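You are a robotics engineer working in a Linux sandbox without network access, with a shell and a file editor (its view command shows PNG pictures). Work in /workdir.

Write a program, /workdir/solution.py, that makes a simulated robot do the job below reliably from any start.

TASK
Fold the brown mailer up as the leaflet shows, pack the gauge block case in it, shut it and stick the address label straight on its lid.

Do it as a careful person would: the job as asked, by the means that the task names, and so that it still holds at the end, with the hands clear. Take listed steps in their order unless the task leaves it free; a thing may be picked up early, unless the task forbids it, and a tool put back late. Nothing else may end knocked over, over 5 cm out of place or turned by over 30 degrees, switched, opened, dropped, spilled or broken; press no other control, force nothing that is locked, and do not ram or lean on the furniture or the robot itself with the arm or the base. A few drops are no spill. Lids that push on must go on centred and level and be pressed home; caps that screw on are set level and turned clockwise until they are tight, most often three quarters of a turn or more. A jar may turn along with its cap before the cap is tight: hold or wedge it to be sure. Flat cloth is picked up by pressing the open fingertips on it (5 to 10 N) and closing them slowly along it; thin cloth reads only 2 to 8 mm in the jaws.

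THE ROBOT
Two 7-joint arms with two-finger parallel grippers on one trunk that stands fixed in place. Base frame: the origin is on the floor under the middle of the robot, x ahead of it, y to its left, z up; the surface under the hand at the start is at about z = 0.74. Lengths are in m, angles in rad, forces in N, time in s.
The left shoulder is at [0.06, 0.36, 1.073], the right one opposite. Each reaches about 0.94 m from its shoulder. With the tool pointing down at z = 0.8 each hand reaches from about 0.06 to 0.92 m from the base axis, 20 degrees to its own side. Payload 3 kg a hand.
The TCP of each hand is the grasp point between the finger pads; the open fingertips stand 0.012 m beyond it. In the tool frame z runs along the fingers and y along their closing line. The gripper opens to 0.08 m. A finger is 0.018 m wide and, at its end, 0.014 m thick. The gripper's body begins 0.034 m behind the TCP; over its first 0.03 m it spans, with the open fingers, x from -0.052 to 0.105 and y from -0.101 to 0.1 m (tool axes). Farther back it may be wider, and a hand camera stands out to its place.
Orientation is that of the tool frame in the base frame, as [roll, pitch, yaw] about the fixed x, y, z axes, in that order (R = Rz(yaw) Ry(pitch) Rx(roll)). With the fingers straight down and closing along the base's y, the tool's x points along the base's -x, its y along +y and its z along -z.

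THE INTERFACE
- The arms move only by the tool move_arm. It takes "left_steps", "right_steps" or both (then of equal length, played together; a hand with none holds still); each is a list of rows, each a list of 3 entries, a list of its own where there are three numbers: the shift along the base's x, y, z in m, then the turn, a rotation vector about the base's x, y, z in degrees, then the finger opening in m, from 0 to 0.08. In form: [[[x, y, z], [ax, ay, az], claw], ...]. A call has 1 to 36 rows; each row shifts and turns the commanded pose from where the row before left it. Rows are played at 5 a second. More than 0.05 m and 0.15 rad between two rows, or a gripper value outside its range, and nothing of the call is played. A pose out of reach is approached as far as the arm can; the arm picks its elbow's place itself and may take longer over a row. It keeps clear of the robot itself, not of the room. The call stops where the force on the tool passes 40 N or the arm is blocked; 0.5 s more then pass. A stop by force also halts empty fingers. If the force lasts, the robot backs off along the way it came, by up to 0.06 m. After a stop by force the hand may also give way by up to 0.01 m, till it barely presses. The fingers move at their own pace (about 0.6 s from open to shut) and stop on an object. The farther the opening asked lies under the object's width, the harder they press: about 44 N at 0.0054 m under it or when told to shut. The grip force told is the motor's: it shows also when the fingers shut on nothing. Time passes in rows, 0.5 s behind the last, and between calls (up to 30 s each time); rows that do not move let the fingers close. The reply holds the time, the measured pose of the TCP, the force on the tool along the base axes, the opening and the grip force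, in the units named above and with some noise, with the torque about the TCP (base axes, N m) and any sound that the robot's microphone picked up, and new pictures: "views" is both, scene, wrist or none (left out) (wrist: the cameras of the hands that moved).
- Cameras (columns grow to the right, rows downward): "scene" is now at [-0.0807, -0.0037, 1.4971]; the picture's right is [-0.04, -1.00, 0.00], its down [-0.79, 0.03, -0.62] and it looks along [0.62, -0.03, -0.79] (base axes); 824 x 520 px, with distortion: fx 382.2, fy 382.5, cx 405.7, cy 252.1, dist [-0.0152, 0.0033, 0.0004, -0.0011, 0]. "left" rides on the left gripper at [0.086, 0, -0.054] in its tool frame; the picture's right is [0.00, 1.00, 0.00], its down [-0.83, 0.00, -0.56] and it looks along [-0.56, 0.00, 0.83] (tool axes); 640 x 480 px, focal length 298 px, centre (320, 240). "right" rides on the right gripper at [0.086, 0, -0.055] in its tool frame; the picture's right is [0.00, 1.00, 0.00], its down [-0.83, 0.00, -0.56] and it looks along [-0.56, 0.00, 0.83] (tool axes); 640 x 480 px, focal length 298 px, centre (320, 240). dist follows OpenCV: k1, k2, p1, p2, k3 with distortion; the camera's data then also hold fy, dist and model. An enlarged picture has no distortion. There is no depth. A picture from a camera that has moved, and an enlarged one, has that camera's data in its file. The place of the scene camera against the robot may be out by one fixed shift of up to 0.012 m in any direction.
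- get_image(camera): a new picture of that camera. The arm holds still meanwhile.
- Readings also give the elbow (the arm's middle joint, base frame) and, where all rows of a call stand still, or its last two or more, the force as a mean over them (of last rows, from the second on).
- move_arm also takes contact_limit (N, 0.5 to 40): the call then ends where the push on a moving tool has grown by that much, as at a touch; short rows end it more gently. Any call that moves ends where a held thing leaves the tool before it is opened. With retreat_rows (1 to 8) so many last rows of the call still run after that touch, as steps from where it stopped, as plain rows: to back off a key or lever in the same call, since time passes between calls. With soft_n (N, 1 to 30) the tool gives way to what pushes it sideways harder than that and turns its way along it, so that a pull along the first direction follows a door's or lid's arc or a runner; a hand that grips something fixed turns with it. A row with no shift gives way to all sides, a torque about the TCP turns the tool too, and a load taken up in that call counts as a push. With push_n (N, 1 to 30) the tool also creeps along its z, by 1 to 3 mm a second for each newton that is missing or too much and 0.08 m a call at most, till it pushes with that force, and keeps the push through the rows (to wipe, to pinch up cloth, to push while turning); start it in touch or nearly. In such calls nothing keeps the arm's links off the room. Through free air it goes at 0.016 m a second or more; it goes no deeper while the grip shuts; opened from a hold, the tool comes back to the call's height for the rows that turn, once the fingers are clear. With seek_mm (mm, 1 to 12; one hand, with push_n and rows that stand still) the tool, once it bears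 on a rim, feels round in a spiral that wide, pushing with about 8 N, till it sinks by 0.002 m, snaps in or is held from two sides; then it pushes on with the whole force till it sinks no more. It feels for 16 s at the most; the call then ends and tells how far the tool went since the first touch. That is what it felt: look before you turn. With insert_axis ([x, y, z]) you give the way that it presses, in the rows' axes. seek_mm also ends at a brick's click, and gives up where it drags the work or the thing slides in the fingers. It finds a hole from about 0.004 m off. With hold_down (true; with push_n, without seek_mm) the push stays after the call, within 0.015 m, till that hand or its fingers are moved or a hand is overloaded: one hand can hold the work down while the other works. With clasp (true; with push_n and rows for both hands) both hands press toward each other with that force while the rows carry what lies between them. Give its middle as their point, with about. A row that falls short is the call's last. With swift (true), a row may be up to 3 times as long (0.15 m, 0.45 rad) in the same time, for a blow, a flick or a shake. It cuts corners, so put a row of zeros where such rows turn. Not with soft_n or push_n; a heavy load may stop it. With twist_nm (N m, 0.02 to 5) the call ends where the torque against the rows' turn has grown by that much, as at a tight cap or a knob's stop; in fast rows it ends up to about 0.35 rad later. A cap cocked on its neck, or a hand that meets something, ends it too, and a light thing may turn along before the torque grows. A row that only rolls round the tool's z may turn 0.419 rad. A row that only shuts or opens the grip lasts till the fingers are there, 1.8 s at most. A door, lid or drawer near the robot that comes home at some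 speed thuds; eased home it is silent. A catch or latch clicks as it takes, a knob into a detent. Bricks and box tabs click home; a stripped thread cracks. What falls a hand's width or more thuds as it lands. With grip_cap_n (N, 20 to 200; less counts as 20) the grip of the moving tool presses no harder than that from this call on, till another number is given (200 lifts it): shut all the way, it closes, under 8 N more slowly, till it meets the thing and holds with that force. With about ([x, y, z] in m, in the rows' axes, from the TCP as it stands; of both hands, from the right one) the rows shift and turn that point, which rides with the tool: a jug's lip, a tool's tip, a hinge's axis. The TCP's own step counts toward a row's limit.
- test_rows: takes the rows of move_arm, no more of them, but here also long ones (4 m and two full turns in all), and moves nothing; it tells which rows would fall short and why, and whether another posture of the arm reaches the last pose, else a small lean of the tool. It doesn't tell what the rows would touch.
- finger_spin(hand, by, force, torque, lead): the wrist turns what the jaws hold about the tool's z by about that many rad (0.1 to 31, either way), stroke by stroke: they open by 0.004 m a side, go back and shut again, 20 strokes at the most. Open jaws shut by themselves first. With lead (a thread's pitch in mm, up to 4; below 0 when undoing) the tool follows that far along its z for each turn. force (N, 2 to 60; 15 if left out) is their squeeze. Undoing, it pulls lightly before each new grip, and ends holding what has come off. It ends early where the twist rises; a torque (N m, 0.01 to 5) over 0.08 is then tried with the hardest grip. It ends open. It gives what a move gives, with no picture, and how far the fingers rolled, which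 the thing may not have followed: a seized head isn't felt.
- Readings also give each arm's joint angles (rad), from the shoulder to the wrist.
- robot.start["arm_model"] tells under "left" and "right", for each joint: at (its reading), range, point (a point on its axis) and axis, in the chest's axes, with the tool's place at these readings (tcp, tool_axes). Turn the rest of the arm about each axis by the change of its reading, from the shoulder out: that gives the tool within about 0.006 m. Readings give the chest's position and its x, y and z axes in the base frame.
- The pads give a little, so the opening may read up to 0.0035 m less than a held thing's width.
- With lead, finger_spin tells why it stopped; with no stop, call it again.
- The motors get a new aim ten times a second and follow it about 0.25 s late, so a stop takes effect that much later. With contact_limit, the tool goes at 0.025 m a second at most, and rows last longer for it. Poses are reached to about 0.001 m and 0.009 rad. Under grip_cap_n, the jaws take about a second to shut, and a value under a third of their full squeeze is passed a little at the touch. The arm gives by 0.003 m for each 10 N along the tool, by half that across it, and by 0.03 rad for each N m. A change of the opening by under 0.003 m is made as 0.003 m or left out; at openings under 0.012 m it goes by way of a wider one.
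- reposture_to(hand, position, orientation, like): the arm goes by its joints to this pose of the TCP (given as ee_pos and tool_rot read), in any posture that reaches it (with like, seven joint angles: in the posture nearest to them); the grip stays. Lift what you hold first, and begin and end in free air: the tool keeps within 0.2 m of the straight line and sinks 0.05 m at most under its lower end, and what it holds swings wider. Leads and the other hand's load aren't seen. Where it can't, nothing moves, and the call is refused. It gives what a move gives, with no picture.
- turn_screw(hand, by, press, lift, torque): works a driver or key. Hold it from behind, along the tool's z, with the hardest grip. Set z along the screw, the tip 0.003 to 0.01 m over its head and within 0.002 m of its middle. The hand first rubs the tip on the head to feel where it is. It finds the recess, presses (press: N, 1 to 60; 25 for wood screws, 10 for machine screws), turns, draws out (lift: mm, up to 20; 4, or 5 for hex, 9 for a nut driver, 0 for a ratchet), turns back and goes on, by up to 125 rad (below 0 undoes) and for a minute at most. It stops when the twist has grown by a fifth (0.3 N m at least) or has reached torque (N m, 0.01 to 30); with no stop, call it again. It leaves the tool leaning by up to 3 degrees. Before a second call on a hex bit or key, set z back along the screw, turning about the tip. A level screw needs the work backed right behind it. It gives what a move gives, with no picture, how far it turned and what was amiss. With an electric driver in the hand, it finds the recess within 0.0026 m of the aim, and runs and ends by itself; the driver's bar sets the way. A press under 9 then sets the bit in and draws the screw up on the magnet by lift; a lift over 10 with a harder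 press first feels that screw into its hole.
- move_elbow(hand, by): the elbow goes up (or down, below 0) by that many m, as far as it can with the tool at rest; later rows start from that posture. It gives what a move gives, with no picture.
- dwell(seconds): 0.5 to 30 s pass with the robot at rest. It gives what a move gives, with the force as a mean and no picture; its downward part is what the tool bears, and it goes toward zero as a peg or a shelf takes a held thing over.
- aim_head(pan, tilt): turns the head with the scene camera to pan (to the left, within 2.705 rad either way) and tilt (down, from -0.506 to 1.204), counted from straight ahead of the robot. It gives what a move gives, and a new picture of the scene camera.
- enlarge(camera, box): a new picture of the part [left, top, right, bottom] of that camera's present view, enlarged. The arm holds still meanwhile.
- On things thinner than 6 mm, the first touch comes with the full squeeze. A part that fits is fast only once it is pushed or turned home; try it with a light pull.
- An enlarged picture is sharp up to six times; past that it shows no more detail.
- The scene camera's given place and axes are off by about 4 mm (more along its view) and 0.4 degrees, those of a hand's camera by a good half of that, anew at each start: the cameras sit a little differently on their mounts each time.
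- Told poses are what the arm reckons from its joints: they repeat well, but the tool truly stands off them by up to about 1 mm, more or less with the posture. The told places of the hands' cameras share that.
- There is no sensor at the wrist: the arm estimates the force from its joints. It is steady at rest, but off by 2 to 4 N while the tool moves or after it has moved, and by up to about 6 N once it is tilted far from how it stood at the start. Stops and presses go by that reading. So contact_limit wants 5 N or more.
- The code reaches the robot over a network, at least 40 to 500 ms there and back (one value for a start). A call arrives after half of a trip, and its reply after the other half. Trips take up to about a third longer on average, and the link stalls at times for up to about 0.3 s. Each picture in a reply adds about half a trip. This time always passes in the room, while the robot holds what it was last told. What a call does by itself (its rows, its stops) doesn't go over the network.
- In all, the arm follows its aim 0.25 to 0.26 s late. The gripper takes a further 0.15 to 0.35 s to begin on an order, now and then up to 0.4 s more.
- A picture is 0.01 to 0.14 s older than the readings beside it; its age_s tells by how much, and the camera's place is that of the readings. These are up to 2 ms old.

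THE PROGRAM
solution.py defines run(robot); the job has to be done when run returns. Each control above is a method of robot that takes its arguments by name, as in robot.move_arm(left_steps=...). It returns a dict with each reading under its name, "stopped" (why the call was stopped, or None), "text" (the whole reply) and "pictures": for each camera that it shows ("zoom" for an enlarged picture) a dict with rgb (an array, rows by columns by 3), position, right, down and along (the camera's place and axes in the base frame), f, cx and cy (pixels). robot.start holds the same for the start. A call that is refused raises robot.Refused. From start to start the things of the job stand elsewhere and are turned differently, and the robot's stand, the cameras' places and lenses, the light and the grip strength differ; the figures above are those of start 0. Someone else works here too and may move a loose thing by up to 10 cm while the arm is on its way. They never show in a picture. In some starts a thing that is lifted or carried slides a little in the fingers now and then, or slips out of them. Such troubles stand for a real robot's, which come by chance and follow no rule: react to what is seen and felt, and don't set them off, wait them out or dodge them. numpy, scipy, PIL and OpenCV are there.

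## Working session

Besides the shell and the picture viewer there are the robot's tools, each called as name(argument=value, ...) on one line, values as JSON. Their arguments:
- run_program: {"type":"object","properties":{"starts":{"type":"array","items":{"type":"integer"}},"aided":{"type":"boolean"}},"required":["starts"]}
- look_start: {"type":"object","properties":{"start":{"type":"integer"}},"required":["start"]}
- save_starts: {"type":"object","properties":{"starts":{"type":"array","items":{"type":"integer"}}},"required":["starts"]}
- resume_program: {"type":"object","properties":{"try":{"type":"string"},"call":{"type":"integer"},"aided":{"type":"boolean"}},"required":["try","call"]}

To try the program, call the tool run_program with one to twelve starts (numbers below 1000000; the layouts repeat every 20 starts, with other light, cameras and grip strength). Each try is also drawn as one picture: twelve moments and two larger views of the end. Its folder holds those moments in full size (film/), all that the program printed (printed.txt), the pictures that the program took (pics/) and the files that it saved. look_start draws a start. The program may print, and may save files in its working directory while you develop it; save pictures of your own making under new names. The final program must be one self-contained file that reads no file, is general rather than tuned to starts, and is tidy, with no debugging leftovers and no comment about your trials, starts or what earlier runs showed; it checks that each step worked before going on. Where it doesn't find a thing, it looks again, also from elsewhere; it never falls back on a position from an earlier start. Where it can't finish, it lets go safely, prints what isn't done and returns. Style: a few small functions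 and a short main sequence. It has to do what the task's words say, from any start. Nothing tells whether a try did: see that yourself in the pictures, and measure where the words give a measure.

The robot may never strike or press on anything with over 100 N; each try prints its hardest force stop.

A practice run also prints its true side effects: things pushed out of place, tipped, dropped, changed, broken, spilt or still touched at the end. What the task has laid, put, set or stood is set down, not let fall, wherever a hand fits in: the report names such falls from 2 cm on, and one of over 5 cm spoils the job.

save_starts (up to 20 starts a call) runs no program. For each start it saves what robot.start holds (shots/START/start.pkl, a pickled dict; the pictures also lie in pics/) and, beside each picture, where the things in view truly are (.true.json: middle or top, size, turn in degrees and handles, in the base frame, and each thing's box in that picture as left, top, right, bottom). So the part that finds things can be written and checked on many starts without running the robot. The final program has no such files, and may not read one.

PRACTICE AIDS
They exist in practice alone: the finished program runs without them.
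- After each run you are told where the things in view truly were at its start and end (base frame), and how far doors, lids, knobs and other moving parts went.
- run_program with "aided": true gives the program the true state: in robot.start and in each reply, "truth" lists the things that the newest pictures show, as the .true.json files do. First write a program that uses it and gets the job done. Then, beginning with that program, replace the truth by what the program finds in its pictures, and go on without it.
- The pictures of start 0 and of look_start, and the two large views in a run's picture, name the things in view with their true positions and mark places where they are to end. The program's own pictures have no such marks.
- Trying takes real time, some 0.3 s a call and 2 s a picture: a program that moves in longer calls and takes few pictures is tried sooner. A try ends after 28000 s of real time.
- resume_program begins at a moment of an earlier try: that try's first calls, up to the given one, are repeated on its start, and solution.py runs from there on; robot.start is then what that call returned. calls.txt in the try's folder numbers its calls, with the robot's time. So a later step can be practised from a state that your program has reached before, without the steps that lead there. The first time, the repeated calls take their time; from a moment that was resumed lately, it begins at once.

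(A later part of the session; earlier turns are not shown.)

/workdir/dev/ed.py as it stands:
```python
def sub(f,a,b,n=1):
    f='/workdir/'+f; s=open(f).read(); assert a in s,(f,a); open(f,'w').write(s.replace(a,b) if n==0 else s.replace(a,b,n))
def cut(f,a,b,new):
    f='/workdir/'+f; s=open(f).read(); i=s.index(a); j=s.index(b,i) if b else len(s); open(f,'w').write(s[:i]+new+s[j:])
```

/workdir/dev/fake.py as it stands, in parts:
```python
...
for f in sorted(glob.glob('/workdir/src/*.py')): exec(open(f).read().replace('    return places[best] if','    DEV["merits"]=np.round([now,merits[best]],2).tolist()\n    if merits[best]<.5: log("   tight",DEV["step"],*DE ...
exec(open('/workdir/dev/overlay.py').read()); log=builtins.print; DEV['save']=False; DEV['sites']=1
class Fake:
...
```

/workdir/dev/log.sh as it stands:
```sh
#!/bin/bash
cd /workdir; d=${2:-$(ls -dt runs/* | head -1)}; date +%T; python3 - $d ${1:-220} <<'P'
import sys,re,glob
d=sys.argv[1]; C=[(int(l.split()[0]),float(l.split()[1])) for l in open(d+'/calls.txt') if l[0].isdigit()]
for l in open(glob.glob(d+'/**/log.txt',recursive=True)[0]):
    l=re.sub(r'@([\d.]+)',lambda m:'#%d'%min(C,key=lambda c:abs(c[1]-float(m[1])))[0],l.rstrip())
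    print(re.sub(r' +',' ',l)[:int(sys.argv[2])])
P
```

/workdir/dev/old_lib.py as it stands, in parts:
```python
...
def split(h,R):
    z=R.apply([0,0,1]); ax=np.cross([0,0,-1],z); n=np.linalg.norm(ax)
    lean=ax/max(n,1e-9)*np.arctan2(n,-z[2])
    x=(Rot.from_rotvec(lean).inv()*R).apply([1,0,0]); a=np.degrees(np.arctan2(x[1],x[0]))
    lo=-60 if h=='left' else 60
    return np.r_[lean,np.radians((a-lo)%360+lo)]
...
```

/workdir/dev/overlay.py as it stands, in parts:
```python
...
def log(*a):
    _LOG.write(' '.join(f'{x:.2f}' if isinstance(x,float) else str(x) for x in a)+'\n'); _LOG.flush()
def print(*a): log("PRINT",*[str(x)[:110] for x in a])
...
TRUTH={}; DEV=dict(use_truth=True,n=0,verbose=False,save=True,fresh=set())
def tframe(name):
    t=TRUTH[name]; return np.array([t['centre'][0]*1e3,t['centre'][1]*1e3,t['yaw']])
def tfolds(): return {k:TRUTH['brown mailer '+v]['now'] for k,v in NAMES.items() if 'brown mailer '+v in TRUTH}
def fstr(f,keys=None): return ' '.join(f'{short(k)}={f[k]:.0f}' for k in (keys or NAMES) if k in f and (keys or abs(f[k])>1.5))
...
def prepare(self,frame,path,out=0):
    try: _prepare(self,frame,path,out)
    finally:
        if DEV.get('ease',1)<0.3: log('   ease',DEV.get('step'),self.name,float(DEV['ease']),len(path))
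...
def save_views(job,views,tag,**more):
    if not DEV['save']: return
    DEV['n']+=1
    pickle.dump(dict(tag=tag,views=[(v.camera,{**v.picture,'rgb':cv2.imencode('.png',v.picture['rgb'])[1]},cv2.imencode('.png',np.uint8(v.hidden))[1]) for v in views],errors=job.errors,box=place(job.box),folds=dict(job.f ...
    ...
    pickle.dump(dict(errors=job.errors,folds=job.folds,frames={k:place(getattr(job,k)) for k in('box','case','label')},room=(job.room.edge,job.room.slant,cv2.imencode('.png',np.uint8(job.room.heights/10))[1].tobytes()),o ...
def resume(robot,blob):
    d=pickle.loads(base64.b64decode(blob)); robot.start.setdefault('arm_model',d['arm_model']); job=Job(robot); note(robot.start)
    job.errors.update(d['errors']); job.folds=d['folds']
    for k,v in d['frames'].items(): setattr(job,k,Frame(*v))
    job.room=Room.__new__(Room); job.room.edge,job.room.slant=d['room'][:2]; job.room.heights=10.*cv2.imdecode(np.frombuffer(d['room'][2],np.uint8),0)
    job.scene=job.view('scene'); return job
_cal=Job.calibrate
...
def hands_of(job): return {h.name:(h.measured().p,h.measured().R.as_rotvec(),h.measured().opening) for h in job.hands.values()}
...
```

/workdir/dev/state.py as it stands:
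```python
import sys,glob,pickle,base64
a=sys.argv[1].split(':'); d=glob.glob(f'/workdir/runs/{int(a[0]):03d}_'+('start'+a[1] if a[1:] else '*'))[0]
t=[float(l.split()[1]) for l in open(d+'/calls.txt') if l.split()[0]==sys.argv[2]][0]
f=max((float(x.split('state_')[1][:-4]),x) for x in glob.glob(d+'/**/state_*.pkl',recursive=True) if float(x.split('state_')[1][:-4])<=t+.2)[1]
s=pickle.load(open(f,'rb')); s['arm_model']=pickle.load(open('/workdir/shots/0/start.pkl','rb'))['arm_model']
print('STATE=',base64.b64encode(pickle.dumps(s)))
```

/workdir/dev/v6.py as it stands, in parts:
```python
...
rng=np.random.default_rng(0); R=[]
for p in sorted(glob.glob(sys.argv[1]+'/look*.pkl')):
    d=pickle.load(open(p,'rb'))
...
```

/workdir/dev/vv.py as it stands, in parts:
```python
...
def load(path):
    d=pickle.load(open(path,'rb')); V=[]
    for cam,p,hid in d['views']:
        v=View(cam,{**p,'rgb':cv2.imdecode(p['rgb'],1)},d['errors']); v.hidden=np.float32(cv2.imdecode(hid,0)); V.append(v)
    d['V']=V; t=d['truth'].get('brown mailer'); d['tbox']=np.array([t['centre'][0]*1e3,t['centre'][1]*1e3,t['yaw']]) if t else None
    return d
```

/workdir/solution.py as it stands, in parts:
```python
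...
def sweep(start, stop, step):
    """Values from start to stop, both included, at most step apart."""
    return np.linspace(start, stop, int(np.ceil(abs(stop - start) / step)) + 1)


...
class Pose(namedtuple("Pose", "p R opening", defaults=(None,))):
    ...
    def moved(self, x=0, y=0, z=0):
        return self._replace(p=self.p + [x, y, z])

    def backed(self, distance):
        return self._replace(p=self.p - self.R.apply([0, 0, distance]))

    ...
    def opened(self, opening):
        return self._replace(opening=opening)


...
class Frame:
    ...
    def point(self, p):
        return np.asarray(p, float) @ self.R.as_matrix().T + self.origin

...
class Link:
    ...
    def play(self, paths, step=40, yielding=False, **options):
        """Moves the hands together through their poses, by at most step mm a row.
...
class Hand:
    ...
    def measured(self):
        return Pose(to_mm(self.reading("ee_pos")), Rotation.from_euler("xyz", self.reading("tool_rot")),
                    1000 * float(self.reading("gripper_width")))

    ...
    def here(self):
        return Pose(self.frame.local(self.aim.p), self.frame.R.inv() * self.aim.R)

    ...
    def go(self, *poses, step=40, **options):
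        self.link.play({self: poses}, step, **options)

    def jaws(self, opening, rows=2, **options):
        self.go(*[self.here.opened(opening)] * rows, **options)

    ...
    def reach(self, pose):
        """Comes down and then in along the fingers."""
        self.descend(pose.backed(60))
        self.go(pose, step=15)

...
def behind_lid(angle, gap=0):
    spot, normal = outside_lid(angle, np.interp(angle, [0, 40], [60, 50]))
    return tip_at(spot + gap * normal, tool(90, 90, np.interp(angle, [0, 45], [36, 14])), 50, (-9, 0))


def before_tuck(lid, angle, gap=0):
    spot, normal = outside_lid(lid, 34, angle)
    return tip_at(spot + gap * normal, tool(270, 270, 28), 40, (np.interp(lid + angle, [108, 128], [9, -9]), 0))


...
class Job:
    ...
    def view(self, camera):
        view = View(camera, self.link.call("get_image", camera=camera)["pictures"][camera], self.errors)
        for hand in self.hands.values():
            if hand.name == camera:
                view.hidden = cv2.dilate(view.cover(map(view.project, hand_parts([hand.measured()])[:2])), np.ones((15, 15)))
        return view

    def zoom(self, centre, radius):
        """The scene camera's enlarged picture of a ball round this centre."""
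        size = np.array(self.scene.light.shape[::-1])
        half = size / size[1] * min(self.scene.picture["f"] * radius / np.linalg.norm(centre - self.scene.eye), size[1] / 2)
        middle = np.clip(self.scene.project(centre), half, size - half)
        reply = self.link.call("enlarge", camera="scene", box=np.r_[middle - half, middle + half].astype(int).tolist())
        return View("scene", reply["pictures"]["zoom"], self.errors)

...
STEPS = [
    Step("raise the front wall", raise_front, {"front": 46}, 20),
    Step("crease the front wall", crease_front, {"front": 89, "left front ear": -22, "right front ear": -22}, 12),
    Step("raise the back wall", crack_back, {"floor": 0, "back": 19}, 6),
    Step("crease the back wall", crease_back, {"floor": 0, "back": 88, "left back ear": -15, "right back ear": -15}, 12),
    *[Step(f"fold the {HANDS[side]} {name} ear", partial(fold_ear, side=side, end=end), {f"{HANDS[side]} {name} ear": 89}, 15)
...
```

```bash
cd /workdir && sed -n '250,257p' runs/079_start22/calls.txt | cut -c1-200; dev/log.sh 120 runs/079_start25 | sed -n 5,14p; cat > dev/lk.py <<'E'
# lk.py rundir: list the saved looks
import pickle,glob,sys
C=[(int(l.split()[0]),float(l.split()[1])) for l in open(sys.argv[1]+'/calls.txt') if l[0].isdigit()]
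for f in sorted(glob.glob(sys.argv[1]+'/look*.pkl'))[int(sys.argv[2]):]:
    d=pickle.load(open(f,'rb')); print(f[-6:-4],'#%d'%min(C,key=lambda c:abs(c[1]-d['clock']))[0],d['tag'].replace('confirm','c.'),end='; ')
E
python3 dev/lk.py runs/079_start21 26; echo; python3 dev/lk.py runs/079_start22 28; echo; python3 dev/lk.py runs/079_start34 30; ls runs/079_start29/film
```

```text
250 431.8 s move_arm
251 433.0 s move_arm
252 433.7 s move_arm
253 435.1 s move_arm
254 436.5 s move_arm
255 438.3 s move_arm
256 439.9 s move_arm
257 441.6 s reposture_to
 table right -2.00 [-1.2 -2.3 1.7]
#105 raise front wall: FW=44 err [ 0.5 0.3 -0.1] F 26
#129 crease front wall: FW=86 LFE=-14 RFE=-14 err [ 0.8 0.5 -0.3] F 21
#162 raise back wall: BW=18 err [ 0.2 0.4 -0.1] F 21
#211 crease back wall: BW=86 LBE=-11 RBE=-11 err [ 0.2 0. -0.4] F 22
#235 fold right back ear: RBE=88 err [ 0.2 0.2 -0.5] F 17
#283 fold right front ear: RFE=90 err [0.4 0.4 0.3] F 17
#301 BOX JUMP [0.46, 0.126, 0.742] -90.00 -> [0.45, 0.126, 0.742] -90.00 [0.4174, 0.1616, 0.8403] [0.4, -0.4198, 1.0397]
#331 fold left back ear: LBE=88 err [ 0.4 1.1 -0.2] F 22
 ease fold left front ear left -0.49 36
27 #353 fold left front ear; 28 #361 c. fold left front ear; 29 #379 fold left front ear; 30 #387 c. roll left wall; 31 #417 roll left wall; 32 #425 c. roll right wall; 33 #463 roll right wall; 34 #471 c. fold right wing; 35 #491 fold right wing; 36 #499 c. fold left wing; 37 #519 fold left wing; 38 #527 c. pack case; 39 #542 pack case; 40 #554 case near; 41 #560 case up; 42 #563 case held; 43 #575 pack case; 44 #583 c. fold tuck flap; 45 #595 fold tuck flap; 46 #603 c. shut lid; 47 #635 shut lid; 48 #643 c. shut lid; 49 #661 shut lid; 50 #669 c. shut lid; 51 #687 shut lid; 52 #695 c. shut lid; 53 #713 shut lid; 54 #721 c.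 shut lid; 55 #739 shut lid; 
29 #380 roll left wall; 30 #388 c. roll left wall; 31 #423 roll left wall; 32 #431 c. roll right wall; 33 #446 roll right wall; 34 #454 c. roll right wall; 35 #492 roll right wall; 36 #500 c. roll right wall; 37 #536 roll right wall; 38 #544 c. roll right wall; 39 #580 roll right wall; 40 #588 c. roll right wall; 41 #624 roll right wall; 42 #632 c. roll right wall; 43 #668 roll right wall; 
31 #416 roll right wall; 32 #424 c. roll right wall; 33 #454 roll right wall; 34 #462 c. fold right wing; 35 #482 fold right wing; 36 #490 c. fold left wing; 37 #510 fold left wing; 38 #518 c. pack case; 39 #533 pack case; 40 #545 case near; 41 #569 pack case; 42 #577 c. fold tuck flap; 43 #608 fold tuck flap; 44 #616 c. fold tuck flap; 45 #628 fold tuck flap; 46 #636 c. fold tuck flap; 47 #648 fold tuck flap; 48 #656 c. fold tuck flap; 49 #668 fold tuck flap; 50 #676 c. fold tuck flap; 51 #688 fold tuck flap; 00_0s.png
01_27s.png
02_54s.png
03_84s.png
04_119s.png
05_153s.png
06_217s.png
07_279s.png
08_392s.png
09_496s.png
10_516s.png
11_556s.png
```

```bash
cd /workdir && cat > dev/mk.sh <<'E'
#!/bin/bash
# mk.sh [run:start call]...: solution.py = sources + overlay + stdin; embeds the states saved at or before those calls (picked by clock in resume)
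cd /workdir; { cat src/*.py dev/overlay.py; echo "STATES={}"; while [ -n "$1" ]; do python3 dev/state.py $1 $2; shift; shift; done; cat -; } > solution.py; python3 -m py_compile solution.py
E
cat > dev/tmp.py <<'E'
exec(open('dev/ed.py').read())
sub('dev/state.py',"print('STATE=',base64.b64encode(pickle.dumps(s)))","print(f'STATES[{t}]=',repr(sys.argv[1]),',',base64.b64encode(pickle.dumps(s)))")
sub('dev/overlay.py','''def resume(robot,blob):
''','''def resume(robot):
    DEV['which'],blob=STATES[min(STATES,key=lambda t:abs(t-robot.start['clock']))]
''')
sub('dev/overlay.py',"    job.scene=job.view('scene'); return job","""    for h in job.hands.values():
        h.frame=job.box
        if h.aim.opening<6: h.aim=h.aim.opened(0)
    job.scene=job.view('scene'); return job
def snap(job,tag,centre=(0,0,40),r=130,hands=()):
    save_views(job,[job.zoom(job.box.point(centre),r),*[job.view(h) for h in hands]],tag,hands=hands_of(job))
def step(words): return next(s for s in STEPS if words in s.words)""")
E
python3 dev/tmp.py; sed -n '462,473p' runs/079_start22/calls.txt | tr '\n' ';'; sed -n '222,229p' runs/079_start29/calls.txt | tr '\n' ';'
dev/mk.sh 79:29 225 79:22 469 79:21 595 <<'E'
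def run(robot):
    job=resume(robot); L,R=job.hands.values(); w=DEV['which']; DEV['verbose']=True
    if w=='79:29':
        log(L.measured(),fstr(tfolds()),tframe('brown mailer')); snap(job,'open',(-35,-53,40),70,['left'])
        L.aim=L.aim.opened(30); L.go(L.here.moved(z=8),step=2); snap(job,'up',(-35,-53,40),70,['left']); log(TRUTH['brown mailer'])
        L.jaws(50,3); log(TRUTH['brown mailer']); L.go(L.here.moved(z=20),step=4); log(TRUTH['brown mailer']); snap(job,'up',(-35,-53,40),70,['left'])
    if w=='79:22':
        DEV['show']=['right wall','right rim','right liner']; at=partial(astride_side,1); go=partial(R.go,yielding=True); R.aim=R.aim.opened(10)
        go(at(24,10)); snap(job,'seat',(85,0,30),80,['left'])
        for z in (21,19,17,15,13): go(at(z,10),step=1)
        snap(job,'seat',(85,0,30),80,['left'])
        go(at(22,10),step=2); go(*[at(22,0)]*5,grip_cap_n=20)
        for z in (19,17,15): go(at(z,0),step=1)
        go(*[at(15,11)]*3)
        for z in (14,13,12): go(at(z,11),step=1)
    if w=='79:21':
        DEV['show']=['lid','tuck']; DEV['verbose']=False
        hand,guide,rest,bend=L,R,job.folds['tuck']+3,110; log(job.folds['tuck'])
        angles = sweep(4.5, 75, 1.5); swing = [behind_lid(a) for a in angles]
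        tucking = [before_tuck(a - 2, np.interp(a, [68, 75], [bend, 105])) for a in angles]
        job.prepare({hand: [behind_lid(0, 5).backed(60), *swing], guide: [before_tuck(2, rest, 5).backed(60), *tucking]}); DEV['verbose']=True
        hand.reach(behind_lid(0, 5)); guide.reach(before_tuck(2, rest, 5)); snap(job,'a',(0,0,120),120,['right'])
        job.link.play({hand: [behind_lid(3)], guide: [before_tuck(2, a) for a in sweep(rest, bend, 4)]}); snap(job,'b',(0,0,120),120,['right'])
        for k in range(0,48,8): job.link.play({hand: swing[k:k+8], guide: tucking[k:k+8]})
        snap(job,'c',(0,0,90),120,['right'])
E
```

```text
462 794.1 s move_arm;463 797.7 s move_arm;464 803.3 s move_arm;465 806.8 s move_arm;466 808.4 s move_arm;467 814.2 s move_arm;468 818.9 s move_arm;469 822.0 s move_arm;470 825.0 s move_arm;471 826.0 s dwell;472 827.7 s move_arm;473 829.5 s move_arm;222 392.1 s move_arm;223 393.3 s move_arm;224 394.1 s move_arm;225 395.5 s move_arm;226 396.9 s move_arm;227 398.7 s move_arm;228 400.2 s move_arm;229 402.1 s reposture_to;
```

resume_program(try="079_start29", call=225, aided=true)

```text
start 29: the program ran to its end; ended at 402 s after 10 calls; force stops 0; side effects: mailer front is still touched; picture: runs/080_start29/film.png
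truly, at the start (base frame, m): brown mailer middle [0.529, -0.085, 0.741], turned -100.0 degrees; gauge block case middle [0.665, -0.314, 0.752], turned -58.0 degrees; brown mailer inside top [0.533, -0.085, 0.743], turned -100.0 degrees; address label middle [0.628, 0.197, 0.815], turned -92.0 degrees; square plug gauge middle [0.524, -0.457, 0.786], turned -90.0 degrees; small round plug gauge middle [0.58, -0.457, 0.786], turned -90.0 degrees; brown mailer right inner wall middle [0.499, -0.25, 0.741], turned to 0.0 degrees (shut 90.0, open 0.0); triangle plug gauge middle [0.636, -0.457, 0.786], turned -90.0 degrees; brown mailer right wall top middle [0.504, -0.223, 0.741], turned to 0.0 degrees (shut 90.0, open 0.0); label feeder middle [0.671, 0.196, 0.777], turned -92.0 degrees; brown mailer right outer wall middle [0.509, -0.196, 0.741], turned to -0.0 degrees (shut 90.0, open 0.0); gauge holder middle [0.608, -0.457, 0.748], turned -90.0 degrees; brown mailer left inner wall middle [0.56, 0.081, 0.741], turned to 0.0 degrees (shut 90.0, open 0.0); brown mailer right back ear middle [0.584, -0.204, 0.741], turned to 0.0 degrees (shut 90.0, open 0.0); brown mailer left wall top middle [0.555, 0.054, 0.741], turned to 0.0 degrees (shut 90.0, open 0.0); large round plug gauge middle [0.692, -0.457, 0.786], turned -90.0 degrees
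truly, at the end (base frame, m): brown mailer middle [0.498, -0.049, 0.751], turned -69.0 degrees; gauge block case middle [0.665, -0.314, 0.752], turned -58.0 degrees; brown mailer inside top [0.502, -0.048, 0.752], turned -69.0 degrees; brown mailer front wall middle [0.449, -0.068, 0.784], turned to 79.7 degrees (shut 90.0, open 0.0); brown mailer left front ear middle [0.405, 0.029, 0.783], turned to -18.4 degrees (shut 90.0, open 0.0); brown mailer left outer wall middle [0.458, 0.056, 0.751], turned to 0.2 degrees (shut 90.0, open 0.0); brown mailer back wall middle [0.554, -0.028, 0.765], turned to 79.3 degrees (shut 90.0, open 0.0); brown mailer left wall top middle [0.448, 0.082, 0.751], turned to -0.5 degrees (shut 90.0, open 0.0); brown mailer lid middle [0.579, -0.019, 0.835], turned to 0.6 degrees (shut 90.0, open 0.0); brown mailer left back ear middle [0.52, 0.073, 0.762], turned to -11.1 degrees (shut 90.0, open 0.0); brown mailer left lid wing middle [0.546, 0.07, 0.837], turned to 0.1 degrees (shut 90.0, open 0.0); brown mailer right back ear middle [0.564, -0.116, 0.771], turned to 88.8 degrees (shut 90.0, open 0.0); brown mailer left inner wall middle [0.439, 0.108, 0.751], turned to 0.5 degrees (shut 90.0, open 0.0); brown mailer right front ear middle [0.48, -0.17, 0.783], turned to -18.4 degrees (shut 90.0, open 0.0); brown mailer right outer wall middle [0.537, -0.155, 0.751], turned to 0.0 degrees (shut 90.0, open 0.0); brown mailer tuck flap middle [0.602, -0.011, 0.903], turned to 1.1 degrees (shut 90.0, open 0.0)
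truly, parts that move: brown mailer right inner wall turns from 90 (shut) to 0 (open) degrees: 0 at the start, 0 to 0 on the way, -0 at the end; brown mailer right wall top turns from 90 (shut) to 0 (open) degrees: 0 at the start, 0 to 0 on the way, 0 at the end; brown mailer right outer wall turns from 90 (shut) to 0 (open) degrees: -0 at the start, -0 to 3.2 on the way, 0 at the end; brown mailer left inner wall turns from 90 (shut) to 0 (open) degrees: 0 at the start, 0 to 0.7 on the way, 0.5 at the end; brown mailer right back ear turns from 90 (shut) to 0 (open) degrees: 0 at the start, -26.6 to 151.6 on the way, 88.8 at the end; brown mailer left wall top turns from 90 (shut) to 0 (open) degrees: 0 at the start, -0.6 to 0 on the way, -0.5 at the end; brown mailer right front ear turns from 90 (shut) to 0 (open) degrees: -0 at the start, -39.7 to -0 on the way, -18.4 at the end; brown mailer right lid wing turns from 90 (shut) to 0 (open) degrees: 0 at the start, 0 to 0.6 on the way, 0.6 at the end
```

resume_program(try="079_start22", call=469, aided=true)

```text
start 22: the program ran to its end; ended at 838 s after 20 calls; force stops 5, the hardest at 52 N; side effects: mailer is still touched; mailer left front ear is still touched; mailer front is still touched; picture: runs/081_start22/film.png
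truly, at the start (base frame, m): brown mailer middle [0.54, -0.134, 0.741], turned -63.0 degrees; gauge block case middle [0.811, -0.262, 0.752], turned 168.0 degrees; brown mailer inside top [0.544, -0.133, 0.743], turned -63.0 degrees; address label middle [0.688, 0.26, 0.815], turned -79.0 degrees; small round plug gauge middle [0.58, -0.357, 0.786], turned -90.0 degrees; triangle plug gauge middle [0.636, -0.357, 0.786], turned -90.0 degrees; square plug gauge middle [0.524, -0.357, 0.786], turned -90.0 degrees; large round plug gauge middle [0.692, -0.357, 0.786], turned -90.0 degrees; gauge holder middle [0.608, -0.357, 0.748], turned -90.0 degrees; brown mailer right inner wall middle [0.618, -0.284, 0.741], turned to 0.0 degrees (shut 90.0, open 0.0); brown mailer right wall top middle [0.605, -0.259, 0.741], turned to 0.0 degrees (shut 90.0, open 0.0); brown mailer right outer wall middle [0.592, -0.235, 0.741], turned to -0.0 degrees (shut 90.0, open 0.0); brown mailer right front ear middle [0.523, -0.265, 0.741], turned to -0.0 degrees (shut 90.0, open 0.0); brown mailer right back ear middle [0.657, -0.195, 0.741], turned to 0.0 degrees (shut 90.0, open 0.0); label feeder middle [0.731, 0.268, 0.777], turned -79.0 degrees; valve block middle [0.598, -0.512, 0.753], turned -90.0 degrees
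truly, at the end (base frame, m): brown mailer middle [0.531, -0.022, 0.741], turned -82.0 degrees; gauge block case middle [0.811, -0.262, 0.752], turned 168.0 degrees; brown mailer inside top [0.534, -0.021, 0.743], turned -82.0 degrees; brown mailer left front ear middle [0.481, 0.074, 0.764], turned to 41.9 degrees (shut 90.0, open 0.0); brown mailer front wall middle [0.479, -0.029, 0.766], turned to 91.7 degrees (shut 90.0, open 0.0); brown mailer right front ear middle [0.512, -0.12, 0.764], turned to 63.0 degrees (shut 90.0, open 0.0); brown mailer left outer wall middle [0.515, 0.09, 0.742], turned to 0.8 degrees (shut 90.0, open 0.0); brown mailer left wall top middle [0.512, 0.118, 0.742], turned to 1.1 degrees (shut 90.0, open 0.0); brown mailer left back ear middle [0.556, 0.068, 0.77], turned to 87.4 degrees (shut 90.0, open 0.0); brown mailer right outer wall middle [0.546, -0.134, 0.742], turned to 0.0 degrees (shut 90.0, open 0.0); brown mailer right back ear middle [0.579, -0.102, 0.77], turned to 87.6 degrees (shut 90.0, open 0.0); brown mailer left inner wall middle [0.508, 0.145, 0.743], turned to -0.3 degrees (shut 90.0, open 0.0); brown mailer back wall middle [0.589, -0.014, 0.765], turned to 74.2 degrees (shut 90.0, open 0.0); brown mailer right wall top middle [0.549, -0.161, 0.742], turned to -0.1 degrees (shut 90.0, open 0.0); brown mailer left lid wing middle [0.585, 0.074, 0.843], turned to 51.3 degrees (shut 90.0, open 0.0); brown mailer right inner wall middle [0.553, -0.188, 0.742], turned to 0.1 degrees (shut 90.0, open 0.0)
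truly, parts that move: brown mailer right inner wall turns from 90 (shut) to 0 (open) degrees: 0 at the start, 0 to 0.5 on the way, 0.1 at the end; brown mailer right wall top turns from 90 (shut) to 0 (open) degrees: 0 at the start, -0.4 to 1.3 on the way, -0.1 at the end; brown mailer right outer wall turns from 90 (shut) to 0 (open) degrees: -0 at the start, -0.2 to 3.5 on the way, 0 at the end; brown mailer right front ear turns from 90 (shut) to 0 (open) degrees: -0 at the start, -39 to 89.5 on the way, 63 at the end; brown mailer right back ear turns from 90 (shut) to 0 (open) degrees: 0 at the start, -25.7 to 151.5 on the way, 87.6 at the end; brown mailer front wall turns from 90 (shut) to 0 (open) degrees: 0 at the start, 0 to 149.3 on the way, 91.7 at the end; brown mailer left outer wall turns from 90 (shut) to 0 (open) degrees: -0 at the start, -0.4 to 1 on the way, 0.8 at the end; brown mailer left front ear turns from 90 (shut) to 0 (open) degrees: -0 at the start, -39 to 62.2 on the way, 41.9 at the end
```

resume_program(try="079_start21", call=595, aided=true)

```text
start 21: the program crashed; ended at 1057 s after 7 calls; force stops 5, the hardest at 58 N; side effects: none; picture: runs/082_start21/film.png
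truly, at the start (base frame, m): brown mailer middle [0.543, -0.071, 0.741], turned -87.0 degrees; gauge block case middle [0.679, -0.288, 0.752], turned -70.0 degrees; brown mailer inside top [0.547, -0.071, 0.743], turned -87.0 degrees; address label middle [0.659, 0.144, 0.815], turned -92.0 degrees; brown mailer right inner wall middle [0.553, -0.239, 0.741], turned to 0.0 degrees (shut 90.0, open 0.0); brown mailer right wall top middle [0.551, -0.212, 0.741], turned to 0.0 degrees (shut 90.0, open 0.0); brown mailer right outer wall middle [0.55, -0.184, 0.741], turned to -0.0 degrees (shut 90.0, open 0.0); small round plug gauge middle [0.58, -0.457, 0.786], turned -90.0 degrees; brown mailer left inner wall middle [0.533, 0.097, 0.741], turned to 0.0 degrees (shut 90.0, open 0.0); brown mailer right back ear middle [0.625, -0.174, 0.741], turned to 0.0 degrees (shut 90.0, open 0.0); square plug gauge middle [0.524, -0.457, 0.786], turned -90.0 degrees; brown mailer right front ear middle [0.474, -0.183, 0.741], turned to -0.0 degrees (shut 90.0, open 0.0); brown mailer left wall top middle [0.534, 0.07, 0.741], turned to 0.0 degrees (shut 90.0, open 0.0); triangle plug gauge middle [0.636, -0.457, 0.786], turned -90.0 degrees; brown mailer left outer wall middle [0.536, 0.042, 0.741], turned to -0.0 degrees (shut 90.0, open 0.0); label feeder middle [0.702, 0.142, 0.777], turned -92.0 degrees
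truly, at the end (base frame, m): brown mailer middle [0.594, 0.066, 0.741], turned -64.0 degrees; gauge block case middle [0.529, -0.011, 0.754], turned -50.0 degrees; brown mailer inside top [0.597, 0.068, 0.743], turned -64.0 degrees; brown mailer tuck flap middle [0.644, 0.091, 0.913], turned to 0.0 degrees (shut 90.0, open 0.0); brown mailer right lid wing middle [0.685, 0.005, 0.843], turned to -1.3 degrees (shut 90.0, open 0.0); brown mailer lid middle [0.643, 0.09, 0.841], turned to -0.3 degrees (shut 90.0, open 0.0); brown mailer right front ear middle [0.605, -0.027, 0.765], turned to 82.3 degrees (shut 90.0, open 0.0); brown mailer right back ear middle [0.661, -0.002, 0.765], turned to 75.6 degrees (shut 90.0, open 0.0); brown mailer left lid wing middle [0.6, 0.175, 0.843], turned to 1.4 degrees (shut 90.0, open 0.0); brown mailer back wall middle [0.641, 0.089, 0.766], turned to 89.0 degrees (shut 90.0, open 0.0); brown mailer front wall middle [0.546, 0.042, 0.766], turned to 88.2 degrees (shut 90.0, open 0.0); brown mailer right outer wall middle [0.644, -0.035, 0.741], turned to -0.0 degrees (shut 90.0, open 0.0); brown mailer right wall top middle [0.656, -0.06, 0.741], turned to 0.1 degrees (shut 90.0, open 0.0); label feeder middle [0.702, 0.142, 0.777], turned -92.0 degrees; brown mailer right inner wall middle [0.668, -0.085, 0.742], turned to 0.0 degrees (shut 90.0, open 0.0); brown mailer left back ear middle [0.597, 0.187, 0.765], turned to -8.5 degrees (shut 90.0, open 0.0)
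truly, parts that move: brown mailer right inner wall turns from 90 (shut) to 0 (open) degrees: 0 at the start, 0 to 0 on the way, 0 at the end; brown mailer right wall top turns from 90 (shut) to 0 (open) degrees: 0 at the start, 0 to 0.1 on the way, 0.1 at the end; brown mailer right outer wall turns from 90 (shut) to 0 (open) degrees: -0 at the start, -0 to 4.7 on the way, -0 at the end; brown mailer left inner wall turns from 90 (shut) to 0 (open) degrees: 0 at the start, 0 to 0.8 on the way, 0.7 at the end; brown mailer right back ear turns from 90 (shut) to 0 (open) degrees: 0 at the start, -27.9 to 152.8 on the way, 75.6 at the end; brown mailer right front ear turns from 90 (shut) to 0 (open) degrees: -0 at the start, -44.4 to 141.2 on the way, 82.3 at the end; brown mailer left wall top turns from 90 (shut) to 0 (open) degrees: 0 at the start, -0.7 to 0.3 on the way, 0.3 at the end; brown mailer left outer wall turns from 90 (shut) to 0 (open) degrees: -0 at the start, -1.2 to 1 on the way, 0.4 at the end
Traceback (most recent call last):
  File "solution.py", line 1602, in run
    job.prepare({hand: [behind_lid(0, 5).backed(60), *swing], guide: [before_tuck(2, rest, 5).backed(60), *tucking]}); DEV['verbose']=True
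    ~~~~~~~~~~~^^^^^^^^^^^^^^^^^^^^^^^^^^^^^^^^^^^^^^^^^^^^^^^^^^^^^^^^^^^^^^^^^^^^^^^^^^^^^^^^^^^^^^^^^^^^^^^^^^^^^^
  File "solution.py", line 870, in prepare
    self.approach(hand, path[0])
    ~~~~~~~~~~~~~^^^^^^^^^^^^^^^
  File "solution.py", line 875, in approach
    self.confirm(self.view(hand.name))
    ~~~~~~~~~~~~^^^^^^^^^^^^^^^^^^^^^^
  File "solution.py", line 1576, in confirm
    _confirm(self,view)
    ~~~~~~~~^^^^^^^^^^^
  File "solution.py", line 881, in confirm
    raise Trouble("the mailer seems to have been moved")
<run_path>.Trouble: the mailer seems to have been moved
```

```bash
cd /workdir; wc -l src/*.py dev/*.py dev/*.sh; cat src/00_head.py src/10_model.py
```

```text
   120 src/00_head.py
   106 src/10_model.py
   200 src/20_arms.py
   126 src/30_eyes.py
    85 src/32_fit.py
    70 src/35_room.py
   115 src/40_fold.py
   143 src/45_job.py
   168 src/50_steps.py
   136 src/55_place.py
   118 src/60_pack.py
    47 src/70_main.py
    15 dev/arm.py
    25 dev/e1.py
     4 dev/e10.py
    12 dev/e2.py
    25 dev/e3.py
    12 dev/e4.py
    13 dev/e5.py
     7 dev/e6.py
     5 dev/e7.py
    10 dev/e8.py
     9 dev/e9.py
     4 dev/ed.py
    15 dev/ev1.py
    19 dev/f1.py
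    37 dev/fake.py
    94 dev/geo.py
    17 dev/hand.py
    23 dev/layouts.py
    13 dev/list.py
    13 dev/list2.py
     5 dev/lk.py
    11 dev/map.py
    19 dev/mont.py
   223 dev/old_lib.py
   258 dev/old_steps.py
   143 dev/overlay.py
    27 dev/packopt.py
     8 dev/packopt2.py
    25 dev/rect.py
    16 dev/show.py
     6 dev/state.py
    13 dev/tmp.py
    24 dev/v1.py
    26 dev/v2.py
    19 dev/v3.py
     6 dev/v4.py
    16 dev/v5.py
    11 dev/v6.py
    11 dev/vv.py
    13 dev/why.py
     3 dev/bad.sh
     8 dev/log.sh
     3 dev/mk.sh
  2700 total
"""Folds the brown mailer, packs the gauge block case in it, shuts it and labels it.

Lengths are in mm, heights count from the table top and angles are in degrees. Hand paths are
given in the frame of the thing worked on. The mailer's frame sits in the middle of its floor,
with x to its right (side +1) and y toward its lid.
"""
import re
from collections import namedtuple
from contextlib import suppress
from functools import partial
from itertools import product

import cv2
import numpy as np
from scipy import ndimage
from scipy.optimize import least_squares
from scipy.spatial.transform import Rotation

TABLE_TOP = np.array([0, 0, 0.74])
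LEFT, RIGHT = -1, 1
HANDS = {LEFT: "left", RIGHT: "right"}
UP = np.array([0.0, 0.0, 1.0])
FINGERTIP, FINGER_WIDTH, FINGER_THICKNESS = 12, 18, 13.8
HOVER = 260


class Trouble(Exception):
    """A step did not go as planned."""


class OutOfReach(Trouble):
    """An arm cannot take a pose."""


# ---------------------------------------------------------------- geometry

def to_mm(position):
    return (np.array(position) - TABLE_TOP) * 1000


def turn(axis, angle):
    return Rotation.from_euler(axis, angle, degrees=True)


def heading(angle):
    return np.array([np.cos(np.radians(angle)), np.sin(np.radians(angle)), 0 * angle])


def sweep(start, stop, step):
    """Values from start to stop, both included, at most step apart."""
    return np.linspace(start, stop, int(np.ceil(abs(stop - start) / step)) + 1)


def grid(*axes):
    return np.stack(np.meshgrid(*axes, indexing="ij"), -1).reshape(-1, len(axes)).astype(float)


class Pose(namedtuple("Pose", "p R opening", defaults=(None,))):
    """A hand's TCP, orientation and opening (None leaves the opening as it is)."""

    def moved(self, x=0, y=0, z=0):
        return self._replace(p=self.p + [x, y, z])

    def backed(self, distance):
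        return self._replace(p=self.p - self.R.apply([0, 0, distance]))

    def raised(self, height):
        return self.moved(z=max(0, height - self.p[2]))

    def opened(self, opening):
        return self._replace(opening=opening)


def between(start, end, step, swing):
    """Poses after start up to end, at most step mm and swing rad apart."""
    spin = (end.R * start.R.inv()).as_rotvec()
    count = max(np.linalg.norm(end.p - start.p) / step, np.linalg.norm(spin) / swing)
    return [Pose(start.p + share * (end.p - start.p), Rotation.from_rotvec(share * spin) * start.R, end.opening)
            for share in sweep(0, 1, 1 / max(count - 1e-3, 1))[1:]]


class Frame:
    """Where a thing stands on the table; its place is (x, y, yaw)."""

    def __init__(self, x=0.0, y=0.0, yaw=0.0):
        self.place, self.origin, self.yaw, self.R = np.array([x, y, yaw], float), np.array([x, y, 0.0]), yaw, turn("z", yaw)

    def point(self, p):
        return np.asarray(p, float) @ self.R.as_matrix().T + self.origin

    def local(self, p):
        return (np.asarray(p, float) - self.origin) @ self.R.as_matrix()

    def pose(self, pose):
        return Pose(self.point(pose.p), self.R * pose.R, pose.opening)


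def tool(camera, toward=0, lean=0):
    """Fingers down, the hand's camera out along one heading, the hand leaning toward another."""
    return Rotation.from_rotvec(np.radians(lean) * heading(toward + 90)) * turn("z", camera) * turn("x", 180)


def mirror(side, angle):
    """A heading given for the right side, as it is on this side."""
    return angle if side == RIGHT else 180 - angle


def tip_at(point, R, opening=0, offset=(0, 0)):
    """The pose with the fingertips' middle, or a spot offset from it in tool axes, at this point."""
    return Pose(np.array(point, float) - R.apply([*offset, FINGERTIP]), R, opening)


def against(point, normal, R, opening=0, finger=0, depth=0):
    """The pose in which the fingertips (or finger -1 or 1 alone) lie against a surface at this point."""
    m = R.inv().apply(normal)
    half = FINGER_THICKNESS / 2 if finger else FINGER_THICKNESS + opening / 2
    gap = FINGER_WIDTH / 2 * abs(m[0]) + half * abs(m[1]) + max(0, depth * m[2])
    return tip_at(point + gap * normal, R, opening, (0, finger * (opening + FINGER_THICKNESS) / 2))


# ---------------------------------------------------------------- shapes

CARD = 2.8
Panel = namedtuple("Panel", "parent hinge axis outline")


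def both_sides(half):
    return half + [(-x, y) for x, y in half[::-1]]


def both_ends(half):
    return half + [(x, -y) for x, y in half[::-1]]


def mailer_panels():
    """The blank's panels, each hinged on an earlier one; a fold of 0 is flat, 90 is square.

    The floor's own angle tells how far the mailer has rocked back onto its lid.
    """
    panels = {
        "floor": Panel(None, (0, 52.5), (-1, 0), both_sides([(87, -52.5), (87, 52.5)])),
        "front": Panel("floor", (0, -52.5), (-1, 0), both_sides([(12, -101.6), (86, -101.6), (86, -52.5)])),
        "back": Panel("floor", (0, 52.5), (1, 0), both_sides([(86, 52.5), (86, 102.4)])),
        "lid": Panel("back", (0, 101.3), (1, 0), both_sides([(78, 101.3), (78, 204.7)])),
        "tuck": Panel("lid", (0, 203.3), (1, 0), both_sides(
            [(73, 203.3), (73, 226), (70.2, 236.6), (62.4, 244.6), (51.5, 247.4)])),
    }
    ear = [(85, 55.6), (130, 55.6), (134.3, 59.6), (134.3, 84), (109, 98.8), (85, 100.2)]
    for side, name in HANDS.items():
        for part, parent, hinge, outline in (
                ("back ear", "back", 85, ear),
                ("front ear", "front", 85, [(x, -y) for x, y in ear]),
                ("wall", "floor", 88, both_ends([(88, 54.3), (138.7, 54.3)])),
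                ("rim", f"{name} wall", 137.3, both_ends([(137.3, 50.5), (144, 50.5)])),
                ("liner", f"{name} rim", 144, both_ends([(144, 50.3), (192.4, 47.2)])),
                ("wing", "lid", 77, [(77, 104.7), (84, 106), (91, 110), (98, 116), (105, 124.5), (111.5, 135),
                                     (118, 148), (118, 183.8), (77, 197.8)])):
            panels[f"{name} {part}"] = Panel(parent, (side * hinge, 0), (0, -side), [(side * x, y) for x, y in outline])
    return panels


PANELS = mailer_panels()


def slab(outline, bottom, top):
    """Corners of a flat piece: [corner, face, xyz]."""
    return np.array([[(x, y, bottom), (x, y, top)] for x, y in outline], float)


def block(length, width, bottom, top):
    return slab(both_sides([(length / 2, -width / 2), (length / 2, width / 2)]), bottom, top)


def panel_poses(folds):
    """Each panel's turn and shift out of the flat blank, with the creases folded by these angles."""
    bends = Rotation.from_rotvec([np.radians(folds.get(name, 0)) * np.array([*panel.axis, 0]) for name, panel in PANELS.items()])
    poses = {}
    for (name, panel), bend in zip(PANELS.items(), bends.as_matrix()):
        hinge = np.array([*panel.hinge, CARD / 2])
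        matrix, shift = poses.get(panel.parent, (np.eye(3), np.zeros(3)))
        poses[name] = matrix @ bend, matrix @ (hinge - bend @ hinge) + shift
    return poses


def mailer_shape(folds):
    return {name: slab(PANELS[name].outline, 0, CARD) @ matrix.T + shift for name, (matrix, shift) in panel_poses(folds).items()}


def blank_map():
    """For each square mm of the flat blank (counted from -256), its panel's number from 1 on."""
    chart = np.zeros((512, 512), np.uint8)
    for number, panel in enumerate(PANELS.values(), 1):
        cv2.fillPoly(chart, [np.int32(np.round(panel.outline))[:, ::-1] + 256], number)
    return chart


def blank_edges():
    """Spots 5 mm apart along the blank's cut edges and rims, and the index of the panel of each."""
    spots = []
    for index, (name, panel) in enumerate(PANELS.items()):
        corners = np.array(panel.outline)
        hinges = [other for other in PANELS.values() if other.parent == name or other is panel]
        for start, end in zip(corners, np.roll(corners, -1, 0)):
            for spot in np.linspace(start, end, int(np.linalg.norm(end - start) / 5) + 1, endpoint=False):
                if min(abs((spot - other.hinge) @ other.axis[::-1]) for other in hinges) > 2:
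                    spots.append((*spot, CARD / 2, index))
    return np.array(spots)[:, :3], np.int32(spots)[:, 3]


BLANK_MAP, (EDGE_SPOTS, EDGE_PANELS) = blank_map(), blank_edges()
CASE = block(135, 52, 0, 24)
FEEDER_TOP = 75
FEEDER = block(120, 118, 0, FEEDER_TOP) + [0, 43, 0]
LABEL = block(60, 80, FEEDER_TOP, FEEDER_TOP + 0.3)


def hand_hulls(opening):
    """Convex parts of a gripper with its camera and wrist, in the tool frame."""
    reach = opening / 2
    fingers = [np.r_[grid([-9, 9], [s * reach, s * (reach + 14)], [12]),
                     grid([-10, 10], [s * (reach + 10), s * (reach + 26)], [-34])] for s in HANDS]
    body = np.r_[grid([-15, 15], [-92, 92], [-34]), grid([-24, 24], [-101, 101], [-48, -100])]
    camera = np.array([(x, y, z) for x, z in ((76, -62), (94, -49), (112, -73), (94, -86), (30, -100)) for y in (-20, 20)])
    return fingers + [body, camera, grid([-52, 30], [-18, 18], [-45, -90]), grid([-45, 45], [-45, 45], [-105, -260])]
```

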